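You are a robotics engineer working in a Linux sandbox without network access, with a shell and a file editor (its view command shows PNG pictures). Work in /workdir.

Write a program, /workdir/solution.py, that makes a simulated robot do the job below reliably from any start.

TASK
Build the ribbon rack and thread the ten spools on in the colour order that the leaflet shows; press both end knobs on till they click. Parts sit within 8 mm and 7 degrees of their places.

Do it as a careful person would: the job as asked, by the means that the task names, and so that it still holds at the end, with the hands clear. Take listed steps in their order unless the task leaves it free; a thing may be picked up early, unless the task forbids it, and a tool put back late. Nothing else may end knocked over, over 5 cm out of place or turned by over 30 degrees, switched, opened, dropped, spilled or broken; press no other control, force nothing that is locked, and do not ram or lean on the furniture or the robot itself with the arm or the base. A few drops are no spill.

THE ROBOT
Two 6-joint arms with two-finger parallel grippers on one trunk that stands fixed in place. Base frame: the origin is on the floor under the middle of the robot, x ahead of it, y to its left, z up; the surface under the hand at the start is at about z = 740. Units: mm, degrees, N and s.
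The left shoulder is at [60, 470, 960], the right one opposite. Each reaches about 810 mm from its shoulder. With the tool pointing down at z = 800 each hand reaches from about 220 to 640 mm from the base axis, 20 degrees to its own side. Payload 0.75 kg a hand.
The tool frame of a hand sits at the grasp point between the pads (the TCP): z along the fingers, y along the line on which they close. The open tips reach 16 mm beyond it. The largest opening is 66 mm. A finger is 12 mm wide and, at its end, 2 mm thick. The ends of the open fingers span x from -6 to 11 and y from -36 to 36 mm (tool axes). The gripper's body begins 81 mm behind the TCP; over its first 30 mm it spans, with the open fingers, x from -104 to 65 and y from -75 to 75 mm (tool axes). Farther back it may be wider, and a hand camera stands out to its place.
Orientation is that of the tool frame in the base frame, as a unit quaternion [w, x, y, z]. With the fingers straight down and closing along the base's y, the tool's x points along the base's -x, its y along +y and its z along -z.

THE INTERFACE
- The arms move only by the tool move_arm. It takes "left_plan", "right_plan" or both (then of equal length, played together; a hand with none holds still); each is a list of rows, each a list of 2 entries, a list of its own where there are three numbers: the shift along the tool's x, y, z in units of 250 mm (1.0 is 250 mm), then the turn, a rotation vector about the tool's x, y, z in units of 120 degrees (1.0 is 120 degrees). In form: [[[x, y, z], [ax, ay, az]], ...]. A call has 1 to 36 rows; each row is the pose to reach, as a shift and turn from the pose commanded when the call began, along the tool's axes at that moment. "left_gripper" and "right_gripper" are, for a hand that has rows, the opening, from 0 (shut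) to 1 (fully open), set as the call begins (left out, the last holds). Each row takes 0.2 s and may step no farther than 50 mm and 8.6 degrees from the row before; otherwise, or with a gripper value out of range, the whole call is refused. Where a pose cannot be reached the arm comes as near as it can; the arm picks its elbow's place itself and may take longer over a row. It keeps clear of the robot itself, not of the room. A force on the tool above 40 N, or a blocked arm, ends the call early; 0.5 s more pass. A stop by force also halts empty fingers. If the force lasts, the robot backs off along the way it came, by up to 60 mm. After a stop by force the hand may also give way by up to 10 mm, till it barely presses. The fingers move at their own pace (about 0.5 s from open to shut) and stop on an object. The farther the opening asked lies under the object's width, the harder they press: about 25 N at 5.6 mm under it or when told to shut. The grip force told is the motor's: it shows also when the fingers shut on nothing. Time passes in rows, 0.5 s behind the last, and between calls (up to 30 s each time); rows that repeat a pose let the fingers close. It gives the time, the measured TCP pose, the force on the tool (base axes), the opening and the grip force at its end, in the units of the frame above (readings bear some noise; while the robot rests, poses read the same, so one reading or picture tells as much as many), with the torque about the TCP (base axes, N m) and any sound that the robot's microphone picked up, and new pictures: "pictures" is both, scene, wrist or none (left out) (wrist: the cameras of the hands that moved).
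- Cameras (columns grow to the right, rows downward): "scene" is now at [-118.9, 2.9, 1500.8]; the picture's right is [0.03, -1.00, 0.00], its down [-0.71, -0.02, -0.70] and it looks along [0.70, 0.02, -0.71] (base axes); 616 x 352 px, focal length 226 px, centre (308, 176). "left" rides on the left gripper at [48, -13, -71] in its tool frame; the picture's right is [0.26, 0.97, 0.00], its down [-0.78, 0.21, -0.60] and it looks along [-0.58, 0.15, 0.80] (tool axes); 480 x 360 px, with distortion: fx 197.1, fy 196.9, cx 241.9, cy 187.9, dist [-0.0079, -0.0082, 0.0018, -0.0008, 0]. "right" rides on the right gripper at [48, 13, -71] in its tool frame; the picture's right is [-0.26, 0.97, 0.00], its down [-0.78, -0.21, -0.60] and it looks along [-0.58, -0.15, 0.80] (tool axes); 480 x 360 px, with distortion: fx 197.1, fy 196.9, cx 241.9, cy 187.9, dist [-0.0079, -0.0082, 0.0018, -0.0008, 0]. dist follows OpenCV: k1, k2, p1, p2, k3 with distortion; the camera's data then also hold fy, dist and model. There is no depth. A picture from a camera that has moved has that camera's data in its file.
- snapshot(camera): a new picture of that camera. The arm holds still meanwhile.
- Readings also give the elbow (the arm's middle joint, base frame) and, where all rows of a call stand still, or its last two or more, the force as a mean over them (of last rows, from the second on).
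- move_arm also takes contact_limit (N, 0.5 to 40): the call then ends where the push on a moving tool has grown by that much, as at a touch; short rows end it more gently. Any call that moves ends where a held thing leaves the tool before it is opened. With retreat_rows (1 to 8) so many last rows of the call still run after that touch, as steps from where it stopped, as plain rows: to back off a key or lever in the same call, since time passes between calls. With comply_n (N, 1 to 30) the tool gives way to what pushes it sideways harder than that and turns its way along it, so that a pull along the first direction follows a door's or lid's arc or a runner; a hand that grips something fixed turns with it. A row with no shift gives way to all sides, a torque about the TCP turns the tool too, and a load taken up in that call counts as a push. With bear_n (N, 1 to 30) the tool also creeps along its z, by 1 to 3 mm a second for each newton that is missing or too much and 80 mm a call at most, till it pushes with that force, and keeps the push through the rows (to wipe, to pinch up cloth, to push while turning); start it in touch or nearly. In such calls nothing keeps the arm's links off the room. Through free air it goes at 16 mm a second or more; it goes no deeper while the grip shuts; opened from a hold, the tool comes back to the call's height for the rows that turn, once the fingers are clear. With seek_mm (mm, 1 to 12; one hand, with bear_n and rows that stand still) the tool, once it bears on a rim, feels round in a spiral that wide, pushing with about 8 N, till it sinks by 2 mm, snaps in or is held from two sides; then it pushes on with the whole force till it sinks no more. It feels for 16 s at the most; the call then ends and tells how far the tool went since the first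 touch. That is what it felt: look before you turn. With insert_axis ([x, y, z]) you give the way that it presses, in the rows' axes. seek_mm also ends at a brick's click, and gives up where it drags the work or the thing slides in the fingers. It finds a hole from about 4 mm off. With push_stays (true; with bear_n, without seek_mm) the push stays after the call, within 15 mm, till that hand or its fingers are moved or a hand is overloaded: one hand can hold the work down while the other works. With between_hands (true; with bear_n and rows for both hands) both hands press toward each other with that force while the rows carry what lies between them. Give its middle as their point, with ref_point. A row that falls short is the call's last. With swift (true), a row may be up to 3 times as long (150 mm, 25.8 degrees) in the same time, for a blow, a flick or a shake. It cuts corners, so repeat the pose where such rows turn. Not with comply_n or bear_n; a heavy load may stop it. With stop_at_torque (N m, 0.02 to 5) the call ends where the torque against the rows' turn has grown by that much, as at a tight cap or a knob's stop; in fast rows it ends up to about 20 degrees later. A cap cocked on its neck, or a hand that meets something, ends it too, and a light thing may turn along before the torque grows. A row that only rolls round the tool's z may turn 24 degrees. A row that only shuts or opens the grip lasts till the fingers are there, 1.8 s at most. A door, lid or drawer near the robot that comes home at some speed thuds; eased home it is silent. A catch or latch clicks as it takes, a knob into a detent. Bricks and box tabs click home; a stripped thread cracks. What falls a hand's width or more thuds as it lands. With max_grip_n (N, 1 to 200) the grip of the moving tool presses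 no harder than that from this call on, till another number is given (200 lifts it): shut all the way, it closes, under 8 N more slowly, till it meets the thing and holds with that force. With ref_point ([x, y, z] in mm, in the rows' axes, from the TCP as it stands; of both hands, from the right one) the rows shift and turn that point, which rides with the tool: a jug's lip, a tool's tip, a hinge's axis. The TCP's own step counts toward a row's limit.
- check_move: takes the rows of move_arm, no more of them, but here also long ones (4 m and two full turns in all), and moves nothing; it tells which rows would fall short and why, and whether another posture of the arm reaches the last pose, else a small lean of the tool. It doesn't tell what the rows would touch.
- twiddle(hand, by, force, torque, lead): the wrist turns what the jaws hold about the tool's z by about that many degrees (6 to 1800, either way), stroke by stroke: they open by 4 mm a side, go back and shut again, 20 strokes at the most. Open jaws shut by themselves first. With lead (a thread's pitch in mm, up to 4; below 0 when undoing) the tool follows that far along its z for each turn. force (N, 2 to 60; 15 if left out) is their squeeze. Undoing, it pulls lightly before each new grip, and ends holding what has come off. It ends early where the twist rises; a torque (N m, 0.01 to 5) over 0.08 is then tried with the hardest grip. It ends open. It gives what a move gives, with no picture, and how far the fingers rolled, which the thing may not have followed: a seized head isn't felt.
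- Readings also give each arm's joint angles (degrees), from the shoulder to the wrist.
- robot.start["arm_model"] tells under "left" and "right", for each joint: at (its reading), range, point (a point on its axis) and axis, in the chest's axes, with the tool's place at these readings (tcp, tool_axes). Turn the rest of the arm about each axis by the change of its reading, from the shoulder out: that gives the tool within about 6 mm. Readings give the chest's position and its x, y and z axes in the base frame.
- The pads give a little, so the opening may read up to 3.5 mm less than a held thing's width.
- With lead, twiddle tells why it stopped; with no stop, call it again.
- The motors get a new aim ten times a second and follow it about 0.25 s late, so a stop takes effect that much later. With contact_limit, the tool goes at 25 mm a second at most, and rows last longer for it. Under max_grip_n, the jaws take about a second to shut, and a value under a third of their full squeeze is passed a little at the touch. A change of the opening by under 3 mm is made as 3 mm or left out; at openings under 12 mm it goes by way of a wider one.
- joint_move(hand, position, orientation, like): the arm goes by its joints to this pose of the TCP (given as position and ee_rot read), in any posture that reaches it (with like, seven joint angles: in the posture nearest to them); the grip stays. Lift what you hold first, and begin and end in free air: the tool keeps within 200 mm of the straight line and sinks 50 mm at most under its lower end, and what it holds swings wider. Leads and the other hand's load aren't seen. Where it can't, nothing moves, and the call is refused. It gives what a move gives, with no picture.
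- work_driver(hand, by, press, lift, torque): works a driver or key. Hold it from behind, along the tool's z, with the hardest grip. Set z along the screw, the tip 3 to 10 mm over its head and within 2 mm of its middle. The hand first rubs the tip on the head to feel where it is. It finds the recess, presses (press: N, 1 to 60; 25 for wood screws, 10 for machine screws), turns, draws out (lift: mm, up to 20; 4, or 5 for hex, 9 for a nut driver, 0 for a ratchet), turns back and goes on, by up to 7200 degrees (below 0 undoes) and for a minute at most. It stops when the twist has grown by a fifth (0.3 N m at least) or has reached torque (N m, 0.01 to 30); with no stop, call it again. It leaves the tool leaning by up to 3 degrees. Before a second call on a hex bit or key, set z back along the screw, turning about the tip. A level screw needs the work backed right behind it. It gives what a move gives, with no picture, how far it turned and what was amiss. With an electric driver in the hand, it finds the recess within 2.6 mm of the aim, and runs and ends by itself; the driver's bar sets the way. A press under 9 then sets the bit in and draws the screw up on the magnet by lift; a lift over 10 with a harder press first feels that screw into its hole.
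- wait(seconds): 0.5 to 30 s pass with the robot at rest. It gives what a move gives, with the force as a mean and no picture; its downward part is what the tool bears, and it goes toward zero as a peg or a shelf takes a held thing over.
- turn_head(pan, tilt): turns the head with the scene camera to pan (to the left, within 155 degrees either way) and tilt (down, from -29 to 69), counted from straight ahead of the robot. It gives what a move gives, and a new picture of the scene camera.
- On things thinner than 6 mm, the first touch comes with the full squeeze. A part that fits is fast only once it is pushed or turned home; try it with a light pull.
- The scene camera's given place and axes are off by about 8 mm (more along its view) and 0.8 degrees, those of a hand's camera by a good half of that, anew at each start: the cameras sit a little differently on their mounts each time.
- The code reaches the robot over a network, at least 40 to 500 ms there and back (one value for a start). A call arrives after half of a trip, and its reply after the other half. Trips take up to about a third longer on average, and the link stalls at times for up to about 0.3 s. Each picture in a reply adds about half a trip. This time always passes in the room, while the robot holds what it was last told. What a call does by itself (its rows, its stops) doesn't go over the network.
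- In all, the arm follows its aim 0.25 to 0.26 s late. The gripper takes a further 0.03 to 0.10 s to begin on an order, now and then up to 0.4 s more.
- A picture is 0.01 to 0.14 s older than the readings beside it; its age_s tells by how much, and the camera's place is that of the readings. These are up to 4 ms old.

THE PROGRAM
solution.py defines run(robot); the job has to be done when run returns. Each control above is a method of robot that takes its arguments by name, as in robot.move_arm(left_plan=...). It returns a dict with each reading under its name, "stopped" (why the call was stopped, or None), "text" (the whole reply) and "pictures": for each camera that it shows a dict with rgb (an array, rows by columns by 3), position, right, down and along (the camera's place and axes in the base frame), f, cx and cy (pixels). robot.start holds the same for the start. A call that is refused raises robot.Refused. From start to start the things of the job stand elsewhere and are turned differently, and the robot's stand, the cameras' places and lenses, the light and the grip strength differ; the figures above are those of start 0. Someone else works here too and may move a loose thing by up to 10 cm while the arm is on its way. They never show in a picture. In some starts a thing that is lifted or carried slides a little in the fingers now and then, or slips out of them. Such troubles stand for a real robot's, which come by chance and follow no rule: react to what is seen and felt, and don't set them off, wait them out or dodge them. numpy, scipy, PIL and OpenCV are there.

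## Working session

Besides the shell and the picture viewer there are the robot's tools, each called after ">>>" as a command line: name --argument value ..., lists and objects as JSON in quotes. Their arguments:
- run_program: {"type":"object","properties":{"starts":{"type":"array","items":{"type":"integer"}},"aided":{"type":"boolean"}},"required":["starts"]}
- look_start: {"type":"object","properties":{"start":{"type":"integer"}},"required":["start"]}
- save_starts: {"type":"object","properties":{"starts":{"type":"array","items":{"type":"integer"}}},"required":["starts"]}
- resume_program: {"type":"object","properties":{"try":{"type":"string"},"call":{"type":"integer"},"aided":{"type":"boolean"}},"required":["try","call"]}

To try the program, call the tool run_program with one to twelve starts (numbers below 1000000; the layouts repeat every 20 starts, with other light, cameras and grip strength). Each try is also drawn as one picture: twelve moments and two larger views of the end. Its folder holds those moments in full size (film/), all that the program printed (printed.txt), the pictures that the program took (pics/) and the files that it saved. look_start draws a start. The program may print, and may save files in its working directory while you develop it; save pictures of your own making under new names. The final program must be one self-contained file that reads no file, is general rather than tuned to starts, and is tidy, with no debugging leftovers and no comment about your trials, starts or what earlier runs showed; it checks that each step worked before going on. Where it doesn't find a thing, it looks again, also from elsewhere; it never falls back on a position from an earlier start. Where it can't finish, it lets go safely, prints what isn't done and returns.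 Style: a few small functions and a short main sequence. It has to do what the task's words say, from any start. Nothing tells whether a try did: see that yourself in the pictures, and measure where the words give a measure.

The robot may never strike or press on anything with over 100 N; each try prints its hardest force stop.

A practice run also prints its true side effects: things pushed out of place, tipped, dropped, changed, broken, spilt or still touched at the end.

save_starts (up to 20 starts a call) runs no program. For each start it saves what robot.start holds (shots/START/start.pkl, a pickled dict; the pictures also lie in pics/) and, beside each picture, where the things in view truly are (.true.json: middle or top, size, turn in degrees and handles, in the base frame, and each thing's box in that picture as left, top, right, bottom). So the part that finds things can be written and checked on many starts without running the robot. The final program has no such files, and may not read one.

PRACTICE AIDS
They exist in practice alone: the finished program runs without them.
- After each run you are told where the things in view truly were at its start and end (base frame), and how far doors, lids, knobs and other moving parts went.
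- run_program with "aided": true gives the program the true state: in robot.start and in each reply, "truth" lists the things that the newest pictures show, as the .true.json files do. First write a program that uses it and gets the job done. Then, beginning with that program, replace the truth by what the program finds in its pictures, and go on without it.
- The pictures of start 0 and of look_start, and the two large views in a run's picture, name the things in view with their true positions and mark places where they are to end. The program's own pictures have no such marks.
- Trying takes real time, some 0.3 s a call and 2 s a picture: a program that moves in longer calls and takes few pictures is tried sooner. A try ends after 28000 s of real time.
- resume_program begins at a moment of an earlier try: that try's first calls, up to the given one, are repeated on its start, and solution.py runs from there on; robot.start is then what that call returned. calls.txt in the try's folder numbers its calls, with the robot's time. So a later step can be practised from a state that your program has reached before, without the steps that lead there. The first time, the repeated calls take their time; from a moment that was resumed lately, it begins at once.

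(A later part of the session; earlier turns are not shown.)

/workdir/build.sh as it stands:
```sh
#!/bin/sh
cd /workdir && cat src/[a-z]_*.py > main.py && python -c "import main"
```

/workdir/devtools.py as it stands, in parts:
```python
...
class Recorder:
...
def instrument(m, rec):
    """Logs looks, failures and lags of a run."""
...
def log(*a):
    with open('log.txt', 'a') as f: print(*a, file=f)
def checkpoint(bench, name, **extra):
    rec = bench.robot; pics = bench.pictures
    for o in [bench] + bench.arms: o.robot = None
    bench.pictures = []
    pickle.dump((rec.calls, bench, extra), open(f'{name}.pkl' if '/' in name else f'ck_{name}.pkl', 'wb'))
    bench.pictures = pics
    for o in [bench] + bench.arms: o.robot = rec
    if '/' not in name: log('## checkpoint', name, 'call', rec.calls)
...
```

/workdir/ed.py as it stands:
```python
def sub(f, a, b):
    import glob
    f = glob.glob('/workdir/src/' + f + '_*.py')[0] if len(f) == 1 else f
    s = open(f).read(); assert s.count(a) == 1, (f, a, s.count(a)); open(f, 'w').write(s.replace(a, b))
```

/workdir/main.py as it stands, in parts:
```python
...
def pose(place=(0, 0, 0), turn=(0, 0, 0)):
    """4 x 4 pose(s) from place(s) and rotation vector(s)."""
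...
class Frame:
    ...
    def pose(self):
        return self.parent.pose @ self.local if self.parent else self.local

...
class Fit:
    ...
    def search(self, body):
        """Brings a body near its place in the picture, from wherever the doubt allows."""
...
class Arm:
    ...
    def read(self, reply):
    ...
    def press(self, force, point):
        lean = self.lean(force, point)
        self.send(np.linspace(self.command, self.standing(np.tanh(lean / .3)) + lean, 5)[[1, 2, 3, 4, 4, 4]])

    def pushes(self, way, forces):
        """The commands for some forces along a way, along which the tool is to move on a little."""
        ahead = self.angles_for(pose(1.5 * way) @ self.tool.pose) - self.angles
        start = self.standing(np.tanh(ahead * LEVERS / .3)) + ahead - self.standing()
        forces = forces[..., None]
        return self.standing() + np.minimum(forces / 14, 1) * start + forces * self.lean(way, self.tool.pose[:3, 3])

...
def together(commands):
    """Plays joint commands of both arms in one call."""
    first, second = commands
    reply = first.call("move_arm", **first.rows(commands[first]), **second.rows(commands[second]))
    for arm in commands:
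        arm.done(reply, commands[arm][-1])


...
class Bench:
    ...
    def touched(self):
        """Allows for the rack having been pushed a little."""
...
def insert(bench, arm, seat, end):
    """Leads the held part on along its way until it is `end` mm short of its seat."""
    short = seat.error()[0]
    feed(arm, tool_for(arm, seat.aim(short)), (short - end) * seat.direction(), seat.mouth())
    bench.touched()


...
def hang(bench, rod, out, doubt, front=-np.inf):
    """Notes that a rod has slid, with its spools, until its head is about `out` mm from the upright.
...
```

```bash
cd /workdir; cat src/d_arm.py src/f_bench.py
```

```text
# ---------------------------------------------------------------- the arms

UPPER_ARM, FOREARM, WRIST = np.array([59.55, 0, 299.95]), 300, 199.75
JOINT_AXES = np.array([Z, Y, Y, X, Y, X])
LINKS = [np.eye(4), np.eye(4), pose(UPPER_ARM, -90 * Y), np.eye(4), pose(FOREARM * X), np.eye(4)]
TOOL = pose(WRIST * X, 90 * Y)
LOWEST, HIGHEST = np.array([(-100, -50, 22, -168, 12, -168), (100, 69.5, 150, 168, 115, 168)])
LEVERS = np.array([9, 9, 6, 2.5, 3.5, 1.5])  # about how many mm a degree of each joint counts for
STIFFNESS = np.array([1.35, 4.5, 5, 1.1, 1.2, 1.2])  # N m a degree
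FOREARM_SHAPES = [box("hand", (-50, 345), around(0, 45), around(0, 45), None)]
SIDES = "left", "right"
OPEN = 66


class Failure(Exception):
    """A step did not work out."""


def chain(angles):
    """The frames of the six joints and of the tool, seen from the shoulder."""
    frames, T = [], np.eye(4)
    for link, axis, turn in zip(LINKS, JOINT_AXES, np.moveaxis(angles, -1, 0)):
        T = T @ link @ turned(axis, turn)
        frames.append(T)
    return frames + [T @ TOOL]


def joint_angles(T):
    """The inverse of chain, elbow up and wrist bent forward. Too far a pose gets a straight elbow."""
    T = T @ inv(TOOL)
    x, y, z = np.moveaxis(T[..., :3, 3], -1, 0)
    upper, offset = norm(UPPER_ARM), np.arctan2(*UPPER_ARM[::2])
    span = np.minimum(norm(T[..., :3, 3], axis=-1), upper + FOREARM - 1e-6)
    rise = np.arccos(np.clip((upper ** 2 + span ** 2 - FOREARM ** 2) / (2 * upper * span), -1, 1))
    bend = np.arccos(np.clip((span ** 2 - upper ** 2 - FOREARM ** 2) / (2 * upper * FOREARM), -1, 1))
    arm = np.degrees([np.arctan2(y, x), np.arctan2(np.hypot(x, y), z) - rise - offset, bend + offset])
    W = inv(turned(Z, arm[0]) @ turned(Y, arm[1] + arm[2] - 90)) @ T
    wrist = [np.arctan2(W[..., 1, 0], -W[..., 2, 0]), np.arccos(np.clip(W[..., 0, 0], -1, 1)),
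             np.arctan2(W[..., 0, 1], W[..., 0, 2])]
    return np.moveaxis(np.concatenate([arm, np.degrees(wrist)]), 0, -1)


def strain(angles):
    """0 for an easy posture, growing toward the joints' limits and infinite beyond them."""
    room = np.minimum(angles - LOWEST, HIGHEST - angles)
    cost = np.maximum(1 - room / (10, 10, 27, 30, 22, 24), 0) ** 2 + 2 * np.maximum(1 - room / 2.5, 0) ** 2
    return np.where(room.min(-1) < 0, np.inf, cost.sum(-1))


def between(A, B, count):
    """Poses on the straight way from A to B, without A."""
    return A @ stepped(np.linspace(0, 1, count + 1)[1:, None] * gap(B, A))


def friction(angles, direction):
    """How far each joint's command is expected to lie ahead of the joint, while it moves one way."""
    load = norm(chain(angles)[4][..., :2, 3], axis=-1, keepdims=True) / 400 - 1
    return ((0, -.95, -.4, 0, 0, 0) + load * (0, -.75, -.4, 0, 0, 0)
            + direction * ((.3, .65, .4, .15, .15, .22) + load * (.1, .75, .3, 0, 0, 0)))


class Joints(Frame):
    """The tool where the joints place it. The filter corrects the joints' zeros."""

    def __init__(self, name, parent):
        super().__init__(name, parent)
        self.angles, self.zeros = np.zeros((2, 6))

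    def twists(self):
        frames = self.parent.pose @ self.frames
        return np.transpose([twists(T)[:, 3:] @ axis for T, axis in zip(frames, JOINT_AXES)])

    def correct(self, step):
        self.zeros = self.zeros + step
        self.frames = np.array(chain(self.angles + self.zeros))
        self.local = self.frames[-1]


class Arm:
    """One arm: its frames in the belief, and moves that make up for the friction of its joints."""
    PLAY, ZEROS = spread(.7, .25), np.array([1, 1, 1, 2.5, 3, 4])

    def __init__(self, robot, side, belief):
        self.robot, self.side, self.belief = robot, side, belief
        model, chest = robot.start["arm_model"][side], np.array(robot.start["chest position"])
        self.origin = pose(chest + model["point"][1])
        self.shoulder = belief.add(Frame(side + " shoulder", None, self.origin), spread(4, .3))
        self.joints = belief.add(Joints(side + " joints", self.shoulder), self.ZEROS)
        self.tool = belief.add(Frame(side + " hand", self.joints), self.PLAY)
        mount = inv(self.read_pose(robot.start)) @ camera_pose(robot.start["pictures"][side])
        self.camera = belief.add(Camera(side + " camera", self.tool, mount), spread((2.7, 2.7, 5.5), .45))
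        self.other = self.held = self.dropped = self.width = None
        self.learned, self.direction, self.moved = np.zeros((3, 6)), np.zeros(6, int), np.zeros(6, bool)
        self.clicked, self.adrift = False, True
        self.read(robot.start)
        self.command = self.aim = self.angles

    @property
    def angles(self):
        return self.joints.angles

    def read_pose(self, reply):
        turn = Rotation.from_quat(np.roll(reply[self.side + "_ee_rot"], -1)).as_rotvec(degrees=True)
        return pose(reply[self.side + "_position"], turn)

    def read(self, reply):
        angles = joint_angles(inv(self.origin) @ self.read_pose(reply))
        keep = np.exp(-norm((angles - self.angles) * LEVERS) / 300 - .005)
        self.tool.correct((keep - 1) * gap(self.tool.local, np.eye(4)))
        self.belief.loosen(self.tool, self.PLAY * np.sqrt(1 - keep ** 2), keep)
        self.joints.angles = angles
        self.joints.correct(0)
        self.opening, self.force = reply[self.side + "_opening"], np.array(reply[self.side + "_contact_force"])
        self.tool.shapes, self.shot = hand_shapes(round(self.opening)), reply["pictures"].get(self.side)

    def call(self, control, **arguments):
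        try:
            reply = getattr(self.robot, control)(**arguments)
        except self.robot.Refused as refusal:
            raise Failure(f"the robot refused a move: {refusal}") from None
        for arm in (self, self.other):
            arm.read(reply)
            arm.clicked |= any(sound in str(reply.get("heard")) for sound in ("snap", "click"))
        return reply

    def holds(self, width):
        return width - 3.7 < self.opening < width + 1.6

    def angles_for(self, T):
        """The joint readings at which the tool truly stands at T."""
        return joint_angles(inv(self.shoulder.pose) @ T @ inv(self.tool.local)) - self.joints.zeros

    def pose_at(self, angles):
        return self.shoulder.pose @ chain(angles + self.joints.zeros)[-1] @ self.tool.local

    def forearm(self):
        return Frame("forearm", self.shoulder, self.joints.frames[3], FOREARM_SHAPES)

    def synchronise(self):
        """Gives the supposed command outright, so that the commanded pose is known again."""
        if self.adrift:
            T = self.origin @ chain(self.command)[-1]
            self.call("joint_move", hand=self.side, position=T[:3, 3].tolist(),
                      orientation=np.roll(Rotation.from_matrix(T[:3, :3]).as_quat(), 1).tolist())
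            self.adrift = False

    def commands(self, path):
        """The path with each joint's friction added, by the way in which that joint is moving."""
        lag, last, commands = self.command - self.angles, self.angles, []
        self.moved = np.zeros(6, bool)
        for angles in path:
            moving = abs(angles - last) * LEVERS > .45
            self.direction = np.where(moving, np.sign(angles - last), self.direction).astype(int)
            self.moved |= moving
            ahead = friction(angles, self.direction) + self.learned[self.direction, range(6)]
            lag, last = np.where(self.moved, ahead, lag), np.where(moving, angles, last)
            commands.append(last + lag)
        return commands

    def rows(self, commands):
        """Joint commands as rows of a plan, which count from the present command."""
        steps = [gap(T, chain(self.command)[-1]) for T in chain(np.array(commands))[-1]]
        return {self.side + "_plan": [[(step[:3] / 250).tolist(), (step[3:] / 120).tolist()] for step in steps]}

    def done(self, reply, command):
        """Whether a call went to its end. If not, the robot now holds the measured posture against its weight."""
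        complete = not reply["stopped"] and "out of reach" not in reply["text"]
        self.command = command if complete else self.angles + friction(self.angles, 0)
        self.adrift |= not complete
        return complete

    def send(self, commands, opening=None, look=False):
        """Plays joint commands, with more rows between them where the steps are long."""
        rows = [self.command]
        for command in commands:
            step = gap(chain(command)[-1], chain(rows[-1])[-1])
            rows += list(np.linspace(rows[-1], command, int(max(norm(step[:3]) / 46, norm(step[3:]) / 8)) + 2)[1:])
        options = {} if opening is None else {self.side + "_gripper": float(np.clip(opening / OPEN, 0, 1))}
        for first in range(1, len(rows), 36):
            some = rows[first:first + 36]
            if look and first + 36 >= len(rows):
                options["pictures"] = "wrist"
            reply = self.call("move_arm", **self.rows(some), **options)
            complete = self.done(reply, some[-1])
            if self.held and (self.opening < self.width / 2 or "left the tool" in str(reply["stopped"])):
                self.dropped, self.held = self.held, None
                raise Failure(f"the {self.dropped.name} slipped out of the fingers")
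            if not complete:
                return False
        return True

    def follow(self, path, free=True, **options):
        """Goes along postures. In free air, it learns the friction from where it ends."""
        self.aim = path[-1]
        arrived = self.send(self.commands(path), **options)
        if arrived and free:
            surprise = np.clip(self.aim - self.angles, -.7, .7) * self.moved
            self.learned[self.direction, range(6)] += (.4, .4, .4, .25, .25, .25) * surprise
        return arrived

    def settle(self, tolerance=1., point=np.zeros(3)):
        """Corrects what the last move left over, until a point of the tool's frame is where it should be."""
        for _ in range(3):
            miss = gap(chain(self.angles)[-1] @ pose(point), chain(self.aim)[-1] @ pose(point))
            if max(norm(miss[:3]), 1.2 * norm(miss[3:])) < tolerance or not self.follow([self.aim]):
                break

    def standing(self, direction=0):
        """The command that keeps the present posture, with the joints about to move in some direction or in none."""
        self.direction[:], self.aim = 0, self.angles
        return self.angles + friction(self.angles, direction) + self.learned[1:].mean(0)

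    def lean(self, force, point):
        """What the command needs on top, for a force that the tool exerts at a world point."""
        moves = self.joints.twists()
        return np.degrees(force @ (moves[:3] + np.cross(moves[3:].T, point).T)) / 1000 / STIFFNESS

    def press(self, force, point):
        lean = self.lean(force, point)
        self.send(np.linspace(self.command, self.standing(np.tanh(lean / .3)) + lean, 5)[[1, 2, 3, 4, 4, 4]])

    def pushes(self, way, forces):
        """The commands for some forces along a way, along which the tool is to move on a little."""
        ahead = self.angles_for(pose(1.5 * way) @ self.tool.pose) - self.angles
        start = self.standing(np.tanh(ahead * LEVERS / .3)) + ahead - self.standing()
        forces = forces[..., None]
        return self.standing() + np.minimum(forces / 14, 1) * start + forces * self.lean(way, self.tool.pose[:3, 3])

    def relax(self):
        """Takes all push off the joints."""
        self.send(np.linspace(self.command, self.standing(), 5)[1:])

    def line(self, T, pace=25):
        """The postures of a straight move to T, at `pace` mm a row."""
        step = gap(T, self.tool.pose)
        return self.angles_for(between(self.tool.pose, T, int(max(norm(step[:3]), 4 * norm(step[3:])) / pace) + 1))

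    def glide(self, postures, pace=40):
        """The postures of a move by the joints through some postures, eased at both ends."""
        corners = np.array([self.angles, *postures])
        way = np.r_[0, np.cumsum(norm(np.diff(corners, axis=0) * np.maximum(LEVERS, 4.5), axis=1) + 1e-6)]
        share = np.linspace(0, 1, int(1.3 * way[-1] / pace) + 2)[1:]
        along = way[-1] * (share - .1 * np.sin(2 * np.pi * share))
        return np.transpose([np.interp(along, way, joint) for joint in corners.T])


def together(commands):
    """Plays joint commands of both arms in one call."""
    first, second = commands
    reply = first.call("move_arm", **first.rows(commands[first]), **second.rows(commands[second]))
    for arm in commands:
        arm.done(reply, commands[arm][-1])


# ---------------------------------------------------------------- the bench

FLAT = spread((1, 1, .02), (.02, .02, .4))  # the doubt about a thing that may have slid a little
SLIP = spread((4, .15, 4), (.3, 4, .3))  # the same about a thing that slid between the fingers
HOVER = 70
PARKED = np.array([0, -15, 105, 0, 85, 0.])
OVERVIEW = [(-100, -270, 0), (60, -250, 0), (-130, -60, 0), (-100, 150, 0), (60, 120, 0)]


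def back(mm):
    return pose(-mm * Z)


def best(cost):
    if not np.isfinite(cost).any():
        raise Failure("no hand reaches there")
    return np.unravel_index(cost.argmin(), cost.shape) if cost.ndim > 1 else cost.argmin()


class Bench:
    """The robot, the kit and what is known about them."""

    def __init__(self, robot):
        self.robot, self.belief, self.pictures, self.pushed, self.done = robot, Belief(), [], False, set()
        self.head = self.belief.add(Camera("head camera", None), spread(0, 0))
        self.arms = [Arm(robot, side, self.belief) for side in SIDES]
        self.left, self.right = self.arms
        self.left.other, self.right.other = self.right, self.left
        self.kit = Part("kit", None, pose((0, 0, TABLE_HEIGHT + MAT_THICKNESS)), kit_shapes() + base_shapes())
        self.belief.add(self.kit, spread(0, 0)).shapes = kit_shapes()
        self.base = Part("base", self.kit, np.eye(4), base_shapes())
        self.room = Frame("room", self.kit, shapes=room_shapes())
        self.trunk = Frame("trunk", None, shapes=trunk_shapes())
        self.rails = Frame("rails", self.kit, shapes=self.kit.shapes[1:])
        self.upright, self.tie = make_upright(self.kit), make_tie(self.kit)
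        self.rods = [Rod(self.kit, side, self.upright) for side in HOLES]
        self.parts = [self.base, self.upright, self.tie]
        self.parts += [part for rod in self.rods for part in (rod, rod.knob, *rod.spools)]
        for part in self.parts:
            self.belief.add(part, spread(1, (1, .01, 1)))
        for rod in self.rods:
            self.belief.add(rod.hole, spread((.15, 0, .2), (.4, 0, .6)))
        self.belief.loosen(self.base, FLAT, keep=0)
        self.upright.shapes = self.tie.shapes = ()

    def at(self, *place):
        """A point of the kit's frame in the world."""
        return (self.kit.pose @ (*place, 1))[:3]

    # Seeing

    def jumps(self, camera):
        """The frames that may be far from where they are believed to be. Each comes with the part that shows
        this, how far it may be and along which axes, the share of that part's edge samples under which a jump
        is tried, and how many more the jump has to bring."""
        held = [(arm.held, arm.held, SLIP, arm.tool.pose, .72, 4) for arm in self.arms
                if arm.held and not (arm.held in self.rods and camera is arm.camera)]
        rack = self.base, self.base, 4 * FLAT, self.base.pose @ pose(-60 * Y), .72 if self.pushed else .35, 15
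        return held + [rack] + [(arm.joints, self.kit, Arm.ZEROS / 2, None, .62, 100)
                                for arm in self.arms if camera is arm.camera]

    def fit(self, shot, camera):
        """A fit to a picture. Where the kit has to be searched for, it is the best of several."""
        parts, fits = [part for part in self.parts if part.shapes], []
        for count in range(1, 10):
            fits.append(Fit(self.belief, Picture(shot, camera)).run(self.kit, parts))
            fit = max(fits, key=lambda fit: fit.tally(self.kit)[1])
            due, found = fit.tally(self.kit)
            if not fit.searched or count >= 3 and found > .75 * due:
                break
        return fit

    def observe(self, shot, camera):
        """Updates the belief from a picture. Where something fits it badly, a jump is tried."""
        fit = self.fit(shot, camera)
        for frame, shown, doubt, axes, suspect, gain in self.jumps(camera):
            due, found = fit.tally(shown)
            if due >= 3 * gain and found < suspect * due:
                before = self.belief.cov.copy()
                self.belief.loosen(frame, doubt, axes=axes)
                trial = self.fit(shot, camera)
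                now_due, now_found = trial.tally(shown)
                if now_found > max(found + gain, max(found / due + .15, .55) * now_due):
                    fit = trial
                else:
                    self.belief.cov = before
        picture = fit.apply().picture
        self.pushed &= self.base not in fit.present
        if self.kit in fit.present:
            camera.casts, from_kit = picture.casts, inv(self.kit.pose)
            picture.camera = Camera(camera.name, self.kit, from_kit @ picture.pose)
            picture.hands = [Frame("hand", self.kit, from_kit @ arm.tool.pose, arm.tool.shapes) for arm in self.arms]
            self.pictures = self.pictures[-4:] + [picture]
        return fit

    def look(self, arm):
        if not arm.shot:
            arm.send([arm.command], look=True)
        shot, arm.shot = arm.shot, None
        if arm.held and arm.held not in self.rods:
            self.belief.loosen(arm.held, SLIP / 12, axes=arm.tool.pose)
        return self.observe(shot, arm.camera)

    def find_kit(self):
        """Finds the mat with its base in a picture of the head's camera."""
        shot = self.robot.turn_head(pan=0, tilt=55)["pictures"]["scene"]
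        self.belief.put(self.head, camera_pose(shot), spread((7, 7, 12), .8))
        evidence = Evidence(Picture(shot, self.head), self.kit, [arm.tool for arm in self.arms])
        grid = combinations(range(350, 750, 20), range(-200, 500, 20), [self.kit.pose[2, 3]])
        poses = np.concatenate([pose(grid, yaw * Z) for yaw in (-12, 0, 12)])
        self.belief.put(self.kit, poses[evidence.colour(poses)[0].argmax()], spread((10, 10, 2), (.2, .2, 5)))
        return self.observe(shot, self.head)

    def view(self, arm, target, distance, unlike, room=20, subject=None):
        """Takes a picture of a point from about this far, along a line unlike some others, which it adds to them."""
        sight = unit(arm.camera.local[:3, :3] @ (0, -.25, 1))
        turns = combinations(range(0, 360, 20), range(-60, 51, 10), range(-40, 41, 20), (1, 1.35, 1.8))
        poses = turned(Z, turns[:, 0]) @ turned(Y, 180 + turns[:, 1]) @ turned(X, turns[:, 2])
        poses = pose(target) @ poses @ pose(-arm.camera.local[:3, 3] - distance * turns[:, 3:] * sight)
        lines, angles = poses[:, :3, :3] @ sight, arm.angles_for(poses)
        cost = (angle(lines, -Z) / 45) ** 2 + 2 * np.log(turns[:, 3]) + norm(angles - arm.angles, axis=1) / 250
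        cost += sum(2 * np.exp(-(angle(lines, line) / 30) ** 2) for line in unlike)
        cost += 2 * (render(self.obstacles(arm, [subject]), target, -lines)[0] < distance)
        few = np.argsort(cost + strain(angles))[:500]
        k = few[best(cost[few] + self.cost(arm, poses[few], OPEN, margin=room))]
        unlike.append(lines[k])
        self.travel(arm, angles[k], opening=None if arm.held else OPEN, look=True)
        return self.look(arm)

    def nearer(self, point):
        """The arm that is better placed to look at a point."""
        return min(self.arms, key=lambda arm: norm(arm.origin[:3, 3] - point) + 150 * bool(arm.held))

    def scan(self, spots):
        """Takes pictures of some points from well above whatever may stand there."""
        lines = []
        for spot in spots:
            arm = self.nearer(spot)
            self.park(arm.other)
            self.view(arm, spot, 300, lines, room=90)

    def sees(self, part, arm):
        """Whether a part shows where it is believed to be, in one of two close views."""
        lines = []
        return any(part in self.view(arm, part.middle(), 170, lines, subject=part).present for _ in range(2))

    def locate(self, part, middle, radius):
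        """The likeliest pose of a part that lies near a point, and what the latest pictures say for it."""
        others = [body for body in [self.kit] + self.parts if body.shapes and not body.rides_on(part)]
        evidences = [Evidence(picture, part, others + picture.hands) for picture in self.pictures]
        places = middle + RANDOM.uniform(-radius, radius, (4000 + 100 * radius, 3))
        kit = placed(inv(self.kit.pose), places)
        places[:, 2] = self.at(0, 0, 0)[2] - MAT_THICKNESS * ~within(kit, MAT)
        places[:, 2] += BASE_TOP * (self.base in others) * within(placed(inv(self.base.pose), places), BASE)
        found = []
        for rest in part.rests:
            lift = -placed(pose(turn=rest), part.corners)[:, 2].min()
            turns = np.outer(RANDOM.uniform(0, 360, len(places)), Z)
            T = sift(evidences, pose(places + lift * Z, turns) @ pose(turn=rest))
            found += [polish(evidences, pose(T[:3, 3], turn * Z) @ pose(-T[:3, 3]) @ T) for turn in range(0, 360, 90)]
        T = max(found, key=lambda item: item[1])[0]
        return T, merit(evidences, T[None])[0]

    def lose(self, part):
        """Notes that a part is no longer where it was."""
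        part.shapes, self.pictures = (), []

    def examine(self, part, T):
        """Takes a closer look at a lost part that seems to lie at T, to tell how it lies.
        Tells whether it is there; else it stays lost."""
        parent, local, there = part.parent, part.local, False
        part.parent, part.shapes = self.kit, part.model
        self.belief.put(part, T, spread(3, 3))
        arm, lines = self.nearer(part.middle()), [-Z]
        try:
            self.park(arm.other)
            if len(part.rests) > 1:
                for _ in range(3):
                    self.view(arm, part.middle(), 180, lines, 30, part)
                self.belief.put(part, self.locate(part, part.pose[:3, 3], 15)[0], spread(2, 3))
            there = self.sees(part, arm)
        finally:
            if not there:
                part.parent, part.shapes = parent, ()
                self.belief.put(part, parent.pose @ local, spread((.3, 3, .3), .3))
        return there

    def find(self, part):
        """Looks for a lost part around where it was, then all over the mat.
        A part of the rack that is found nowhere else is taken to be in the rack after all."""
        middle, everywhere = np.r_[part.middle()[:2], self.at(0, 0, 10)[2]], [self.at(*spot) for spot in OVERVIEW]
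        for spots, radius in (([] if self.pictures else [middle] * 2, 170), ([middle] * 3, 170), (everywhere, 450)):
            self.scan(spots)
            T, score = self.locate(part, middle, radius) if self.pictures else (None, 0)
            if score > .2 and self.examine(part, T):
                self.done.discard(part.name)
                return
        if part.parent is not self.kit:
            part.shapes = part.model
        raise Failure(f"the {part.name} is nowhere to be seen")

    def confirm(self, part):
        """Makes sure of where a part is. Tells whether that took no further move."""
        arm = next((arm for arm in self.arms if arm.shot), self.nearer(part.middle()))
        if part in self.look(arm).present:
            return True
        if part.parent is self.kit:
            self.belief.loosen(part, 4 * FLAT, axes=pose(part.middle()))
        else:
            self.belief.loosen(part, spread(12 * Y, 0))
        if part in self.look(arm).present:
            return True
        if not self.sees(part, arm):
            self.lose(part)
            raise Failure(f"the {part.name} is not where it should be")
        return False

    def touched(self):
        """Allows for the rack having been pushed a little."""
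        self.pushed = True
        self.belief.loosen(self.base, FLAT, axes=self.base.pose @ pose(-60 * Y))
        self.belief.loosen(self.kit, FLAT / 4)
        if self.upright.parent is self.base:
            self.belief.loosen(self.upright, spread(0, .3 * X))
        if self.tie.parent is self.upright:
            self.belief.loosen(self.tie, spread((.3, 1.5, .5), (1, .3, 1.5)))

    # Moving

    def obstacles(self, arm, ignore=()):
        bodies = [body for body in self.belief.bodies() if body not in (arm.tool, arm.held, *ignore)]
        return [self.room, self.trunk] + bodies + [arm.other.forearm()] * (arm.other.tool in bodies)

    def cost(self, arm, poses, opening=None, ignore=(), margin=0):
        """How bad each tool pose is for the joints and for the hand's room; infinite where it can't be."""
        cost = strain(arm.angles_for(poses))
        good = np.isfinite(cost)
        points = hand_points(round(arm.opening if opening is None else opening))
        cost[good] += crowding(clearance(self.obstacles(arm, ignore), poses[good], points, 25 + margin) - margin)
        return cost

    def travel(self, arm, goal, **options):
        """Moves to a posture by the joints, over whatever is in the way."""
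        points = hand_points(round(max(arm.opening, options.get("opening") or 0)))
        if arm.held:
            points = np.vstack([points, placed(arm.held.local, arm.held.skin[0])])
        start, up = arm.angles, np.array([0, -1, 0, 0, 0, 0])
        routes = [[start + first * up, goal + last * up, goal]
                  for first, last in itertools.product((0, 6, 14, 28), repeat=2)]
        routes += [[np.r_[end[0], PARKED[1:3], end[3:]] for end in (start, goal)] + [goal + 10 * up, goal]]
        costs = []
        for route in routes:
            path = arm.glide(route, 20)
            room = clearance(self.obstacles(arm), arm.pose_at(path), points)
            wanted, needed = (np.minimum(room[0] + rate * norm((path - start) * LEVERS, axis=1),
                                         room[-1] + rate * norm((path - goal) * LEVERS, axis=1)) for rate in (.3, .07))
            costs.append(len(path) + 8 * np.maximum(np.minimum(wanted, 20) - room, 0).max()
                         + 1e4 * (room < np.minimum(needed - 1, 4)).any())
            if costs[-1] == len(path) and len(costs) == 1:
                break
        if min(costs) > 1e4:
            raise Failure("no free way")
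        if not arm.follow(arm.glide(routes[np.argmin(costs)]), **options):
            raise Failure("the arm was stopped on its way")

    def back_off(self, arm):
        """Takes a hand out of a tight place by the freest of a few straight moves."""
        ways = [back(HOVER), inv(arm.tool.pose) @ pose(HOVER * Z) @ arm.tool.pose]
        paths = [between(arm.tool.pose, arm.tool.pose @ way, 7) for way in ways]
        rooms = [clearance(self.obstacles(arm), path, hand_points(round(arm.opening))).sum()
                 - 100 * np.isinf(strain(arm.angles_for(path))).sum() for path in paths]
        if min(rooms) < 7 * 25:
            arm.follow(arm.angles_for(paths[np.argmax(rooms)]), free=False)

    def park(self, arm):
        if abs(arm.angles - PARKED).max() > 3:
            self.travel(arm, PARKED)
        arm.synchronise()

    def slide(self, arm, T, pace=15, **options):
        """Moves the tool straight to a pose through free air."""
        if not arm.follow(arm.line(T, pace), **options):
            raise Failure("the arm was stopped on its way")
```

```bash
cd /workdir; sleep 60; tail -n 2 m1.txt | cut -c1-200; tail -n 2 m2.txt | cut -c1-200; grep -n -i -E "trouble|fail|error" m1.txt m2.txt | head; ps aux | grep mock | grep -v grep | wc -l; ls runs | tail -n 15; cat res.py; cat src/e_parts.py
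```

```text
12 last check viewL:260[0.1-0.2-1.] viewL:260[0.40.2-0.9] (4s)
12 calls 549
16 tie bar L:w7.6,z[0.30.1-0.9] st0.6/0 (7s)
16 far knob L:w20,z[-0.30.-1.] stinf R:w24,z[-0.1.-0.1] st0.1 clampL z[-0.  -0.6 -0.8] at[ 0. 15.  7.] strain0.0 q[38. 84.] sqR z[ 0.3  0.3 -0.9] x[ 0.1 -1.  -0.3] at[ -2.  -3. -11.] strain0.0 q[ 47. 
1
050_start4012
050_start4015
050_start4017
050_start4019
051_start5004
051_start5006
051_start5008
051_start5009
051_start5010
051_start5011
051_start5013
051_start5014
051_start5016
051_start5018
053_start5011
import sys; sys.path.insert(0, '/workdir')
from devtools import *
import main as m
def run(robot):
    rec, bench = resume(m, robot, open('/workdir/mode.txt').read().strip())
    m.run(rec)
    log('END', rec.calls, rec.reply['time'])


# ---------------------------------------------------------------- parts and their grips

DOWN = turned(Y, 180)
HALF_TURNS = pose(turn=180 * np.array([0 * X, Z, X, Y]))
ROLLS = turned(Y, np.arange(0, 360, 15))
TIP = FINGER[0][0]


class Part(Frame):
    """A body with its ways to look the same, to lie on a flat top and to be gripped.
    A part whose place is not known has no shapes. Its `placers` are the hands that may fit it."""

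    def __init__(self, name, parent, local, shapes, symmetries=(), rests=(0 * X,), grips=(), placers=SIDES):
        super().__init__(name, parent, local, shapes)
        self.placers = placers
        self.corners = np.vstack([shape.corners for shape in shapes])
        size = np.ptp(self.corners, axis=0)
        self.skin = skin(shapes, np.sqrt(size @ np.roll(size, 1) / 130))
        self.model, self.symmetries, self.rests = shapes, np.array(symmetries), rests
        self.grips, self.widths, self.costs = (np.array([grip[k] for grip in grips]) for k in range(3))

    def correct(self, step):
        """A round part is never turned about its own axis, since no picture can tell that turn."""
        super().correct(step * (1, 1, 1, 1, len(self.symmetries) < len(ROLLS), 1))

    def middle(self):
        return placed(self.pose, self.skin[0]).mean(0)


def grip(place, heading, pitch, depth):
    """A tool pose from above, turned by `heading`, pitched about the line on which the fingers close,
    with the tips `depth` beyond a place."""
    return pose(place, heading * Z) @ DOWN @ turned(Y, pitch) @ pose((depth - TIP) * Z)


def drum_grips(y, width, headings, depths, lean=75):
    return [(grip(y * Y, heading, pitch, depth), width, (pitch / lean) ** 2 + (max(depths) - depth) / 10)
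            for heading in headings for pitch in range(-lean, lean + 1, 15) for depth in depths]


def make_upright(kit):
    grips = [(grip((0, 0, 72), 0, pitch, 14), 42, (pitch / 40) ** 2) for pitch in range(-50, 51, 10)]
    return Part("upright", kit, pose(UPRIGHT_HOME), upright_shapes(), HALF_TURNS[:2], grips=grips)


def make_tie(kit):
    faces = [(grip((x, 0, z), 0, pitch, 0), 7.6, (pitch / 70) ** 2 + abs(x) / 50 + (z + 4) / 30)
             for x in (-28, -12, -6, 0, 6, 12, 28) for z in (-4, 5) for pitch in range(-60, 61, 10)]
    edges = [(turned(X, 90) @ grip(x * X, 0, pitch, depth), 32, 2.5 - depth / 4 + (pitch / 40) ** 2)
             for x in (-30, 0, 30) for depth in (0, 2) for pitch in range(-45, 46, 15)]
    return Part("tie bar", kit, pose(TIE_HOME), tie_shapes(), HALF_TURNS, [0 * X, 90 * X], faces + edges)


def make_knob(kit, side):
    """The right hand fits it, since only the left one reaches a rod's head. Some grips are by its very end,
    for a hand at the limit of its reach."""
    sides = [side for y in (0, -3) for side in drum_grips(y, KNOB_WIDTH, (90, -90), (2, 4))]
    sides += [(grip(y * Y, sign * 90, -sign * pitch, 1), KNOB_WIDTH, .5 - y / 10)
              for y in (-3.5, -5.5) for sign in (1, -1) for pitch in (50, 55)]
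    ends = [(grip(0 * X, heading, 0, depth), 2 * KNOB_HALF, .5 - depth / 20)
            for heading in (0, 180) for depth in (3, 7)]
    rolls, rests = turned(Y, np.arange(0, 360, 6)), [0 * X, 90 * X, -90 * X]
    return Part(side + " knob", kit, pose(KNOB_HOMES[side]), knob_shapes(), rolls, rests, sides + ends, ["right"])


def make_spool(kit, colour):
    symmetries = np.concatenate([ROLLS, HALF_TURNS[1] @ ROLLS])
    faces = [(grip(10 * Z, 0, 0, 4), SPOOL_WIDTH, 1)]
    return Part(colour + " spool", kit, pose((*SPOOL_HOMES[colour], 23.4)), spool_shapes(colour), symmetries,
                [0 * X, 90 * X], drum_grips(0, 47, (90,), (3, 7, 13)) + faces)


class Rod(Part):
    """A rod with the spools and the knob that are meant for it. Its `hole` is the line along which it slides."""

    def __init__(self, kit, side, upright):
        grips = drum_grips(-42, 11, (-90,), (7, 11), 30)  # from here the hand's camera sees both ends
        super().__init__(side + " rod", kit, pose(ROD_HOMES[side]), rod_shapes(), ROLLS, [2.2 * X], grips)
        self.hole = Frame(side + " hole", upright, pose((HOLES[side], 0, HOLE_HEIGHT), ROD_DROOP * X))
        self.spools, self.knob = [make_spool(kit, colour) for colour in COLOUR_ORDER[side]], make_knob(kit, side)
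        self.closed = False  # whether its knob has clicked

    def sticking_out(self):
        """How far the head is from the upright."""
        return self.local[1, 3] - UPRIGHT_HALF

    def along(self, y):
        return (self.pose @ (0, y, 0, 1))[:3]


@functools.cache
def hand_points(opening):
    """Points all over the hand, closer together on the fingers."""
    shapes = hand_shapes(opening)
    pitches = [24] * 4 + [6, 14] * 2
    return np.vstack([points for shape, pitch in zip(shapes, pitches)
                      for points in (shape.corners, skin([shape], pitch)[0])])


def clearance(bodies, poses, points, far=25):
    """For each pose: how near points that ride on it come to the bodies, up to `far`."""
    if len(poses) > 400:
        return np.concatenate([clearance(bodies, half, points, far) for half in np.array_split(poses, 2)])
    world = placed(poses, points).reshape(-1, 3)
    nearest = np.full(len(poses), float(far))
    for body in bodies:
        T = body.pose
        corners = placed(T, np.vstack([shape.corners for shape in body.shapes]))
        near = np.flatnonzero(world[:, 2] < corners[:, 2].max() + far)
        near = near[(abs(world[near, :2] - (corners.max(0) + corners.min(0))[:2] / 2)
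                     < np.ptp(corners, axis=0)[:2] / 2 + far).all(1)]
        local = (world[near] - T[:3, 3]) @ T[:3, :3]
        for shape in body.shapes:
            close = ((local > shape.corners.min(0) - far) & (local < shape.corners.max(0) + far)).all(1)
            np.minimum.at(nearest, near[close] // len(points), shape.distance(local[close]))
    return nearest


def crowding(room):
    """The cost of passing something at this distance."""
    return np.where(room < .3, np.inf, 3 * np.maximum(1 - room / 9, 0) ** 2 + .3 * (1 - room / 25))
```

```bash
cd /workdir; sleep 45; tail -n 2 m2.txt | cut -c1-120; pkill -f mock.py; python - <<'E'
from ed import sub
sub('h', '''    """One hand backs the rod while the other leads the knob on. Then both press, and the knob is held
    until it has clicked. It is led a little high, since a rod's tip gives way upward only."""''',
'''    """One hand backs the rod while the other leads the knob on, a little high, since a rod's tip gives way
    upward only. Then both press. The knob is let go if it has clicked or at least rests on the rod."""''')
E
./build.sh
cat > full2.py <<'E'
import sys; sys.path.insert(0, '/workdir')
from devtools import *
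import main as m
def run(robot):
    found = re.search(r'start(\d+)', os.getcwd()); start = int(found.group(1)) if found else 0
    if start >= 6000:
        real = m.squeeze
        def weak(bench, rod):
            if not bench.right.held: return real(bench, rod)
            way = rod.pose[:3, 1]
            forces = np.minimum.outer((7,), 6.2 * np.array([1, 2, 3, 4, 5, 5, 4, 3, 2, 1, 0]))
            for left, right in zip(bench.left.pushes(-way, forces), bench.right.pushes(way, forces)):
                m.together({bench.left: left, bench.right: right})
            rod.closed = bench.right.clicked
            m.hang(bench, rod, 1, 2); bench.touched()
        m.squeeze = weak
    rec = Recorder(robot); instrument(m, rec); log('START', start, os.getcwd())
    poke_on = m.poke_on
    def po(bench, rod):
        checkpoint(bench, f'poke{rec.calls:03d}'); log('== poke on', rod.name); return poke_on(bench, rod)
    m.poke_on = po
    m.run(rec)
    log('END', rec.calls, rec.reply['time'])
E
cp full2.py solution.py; python -c "
import ast; ast.parse(open('/workdir/main.py').read()); import main; print('ok')"; cp -r src src_054; cp main.py main_054.py
```

```text
16 last check viewL:260[0.1-0.2-1.] viewL:260[0.30.3-0.9] (5s)
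16 calls 536
ok
```

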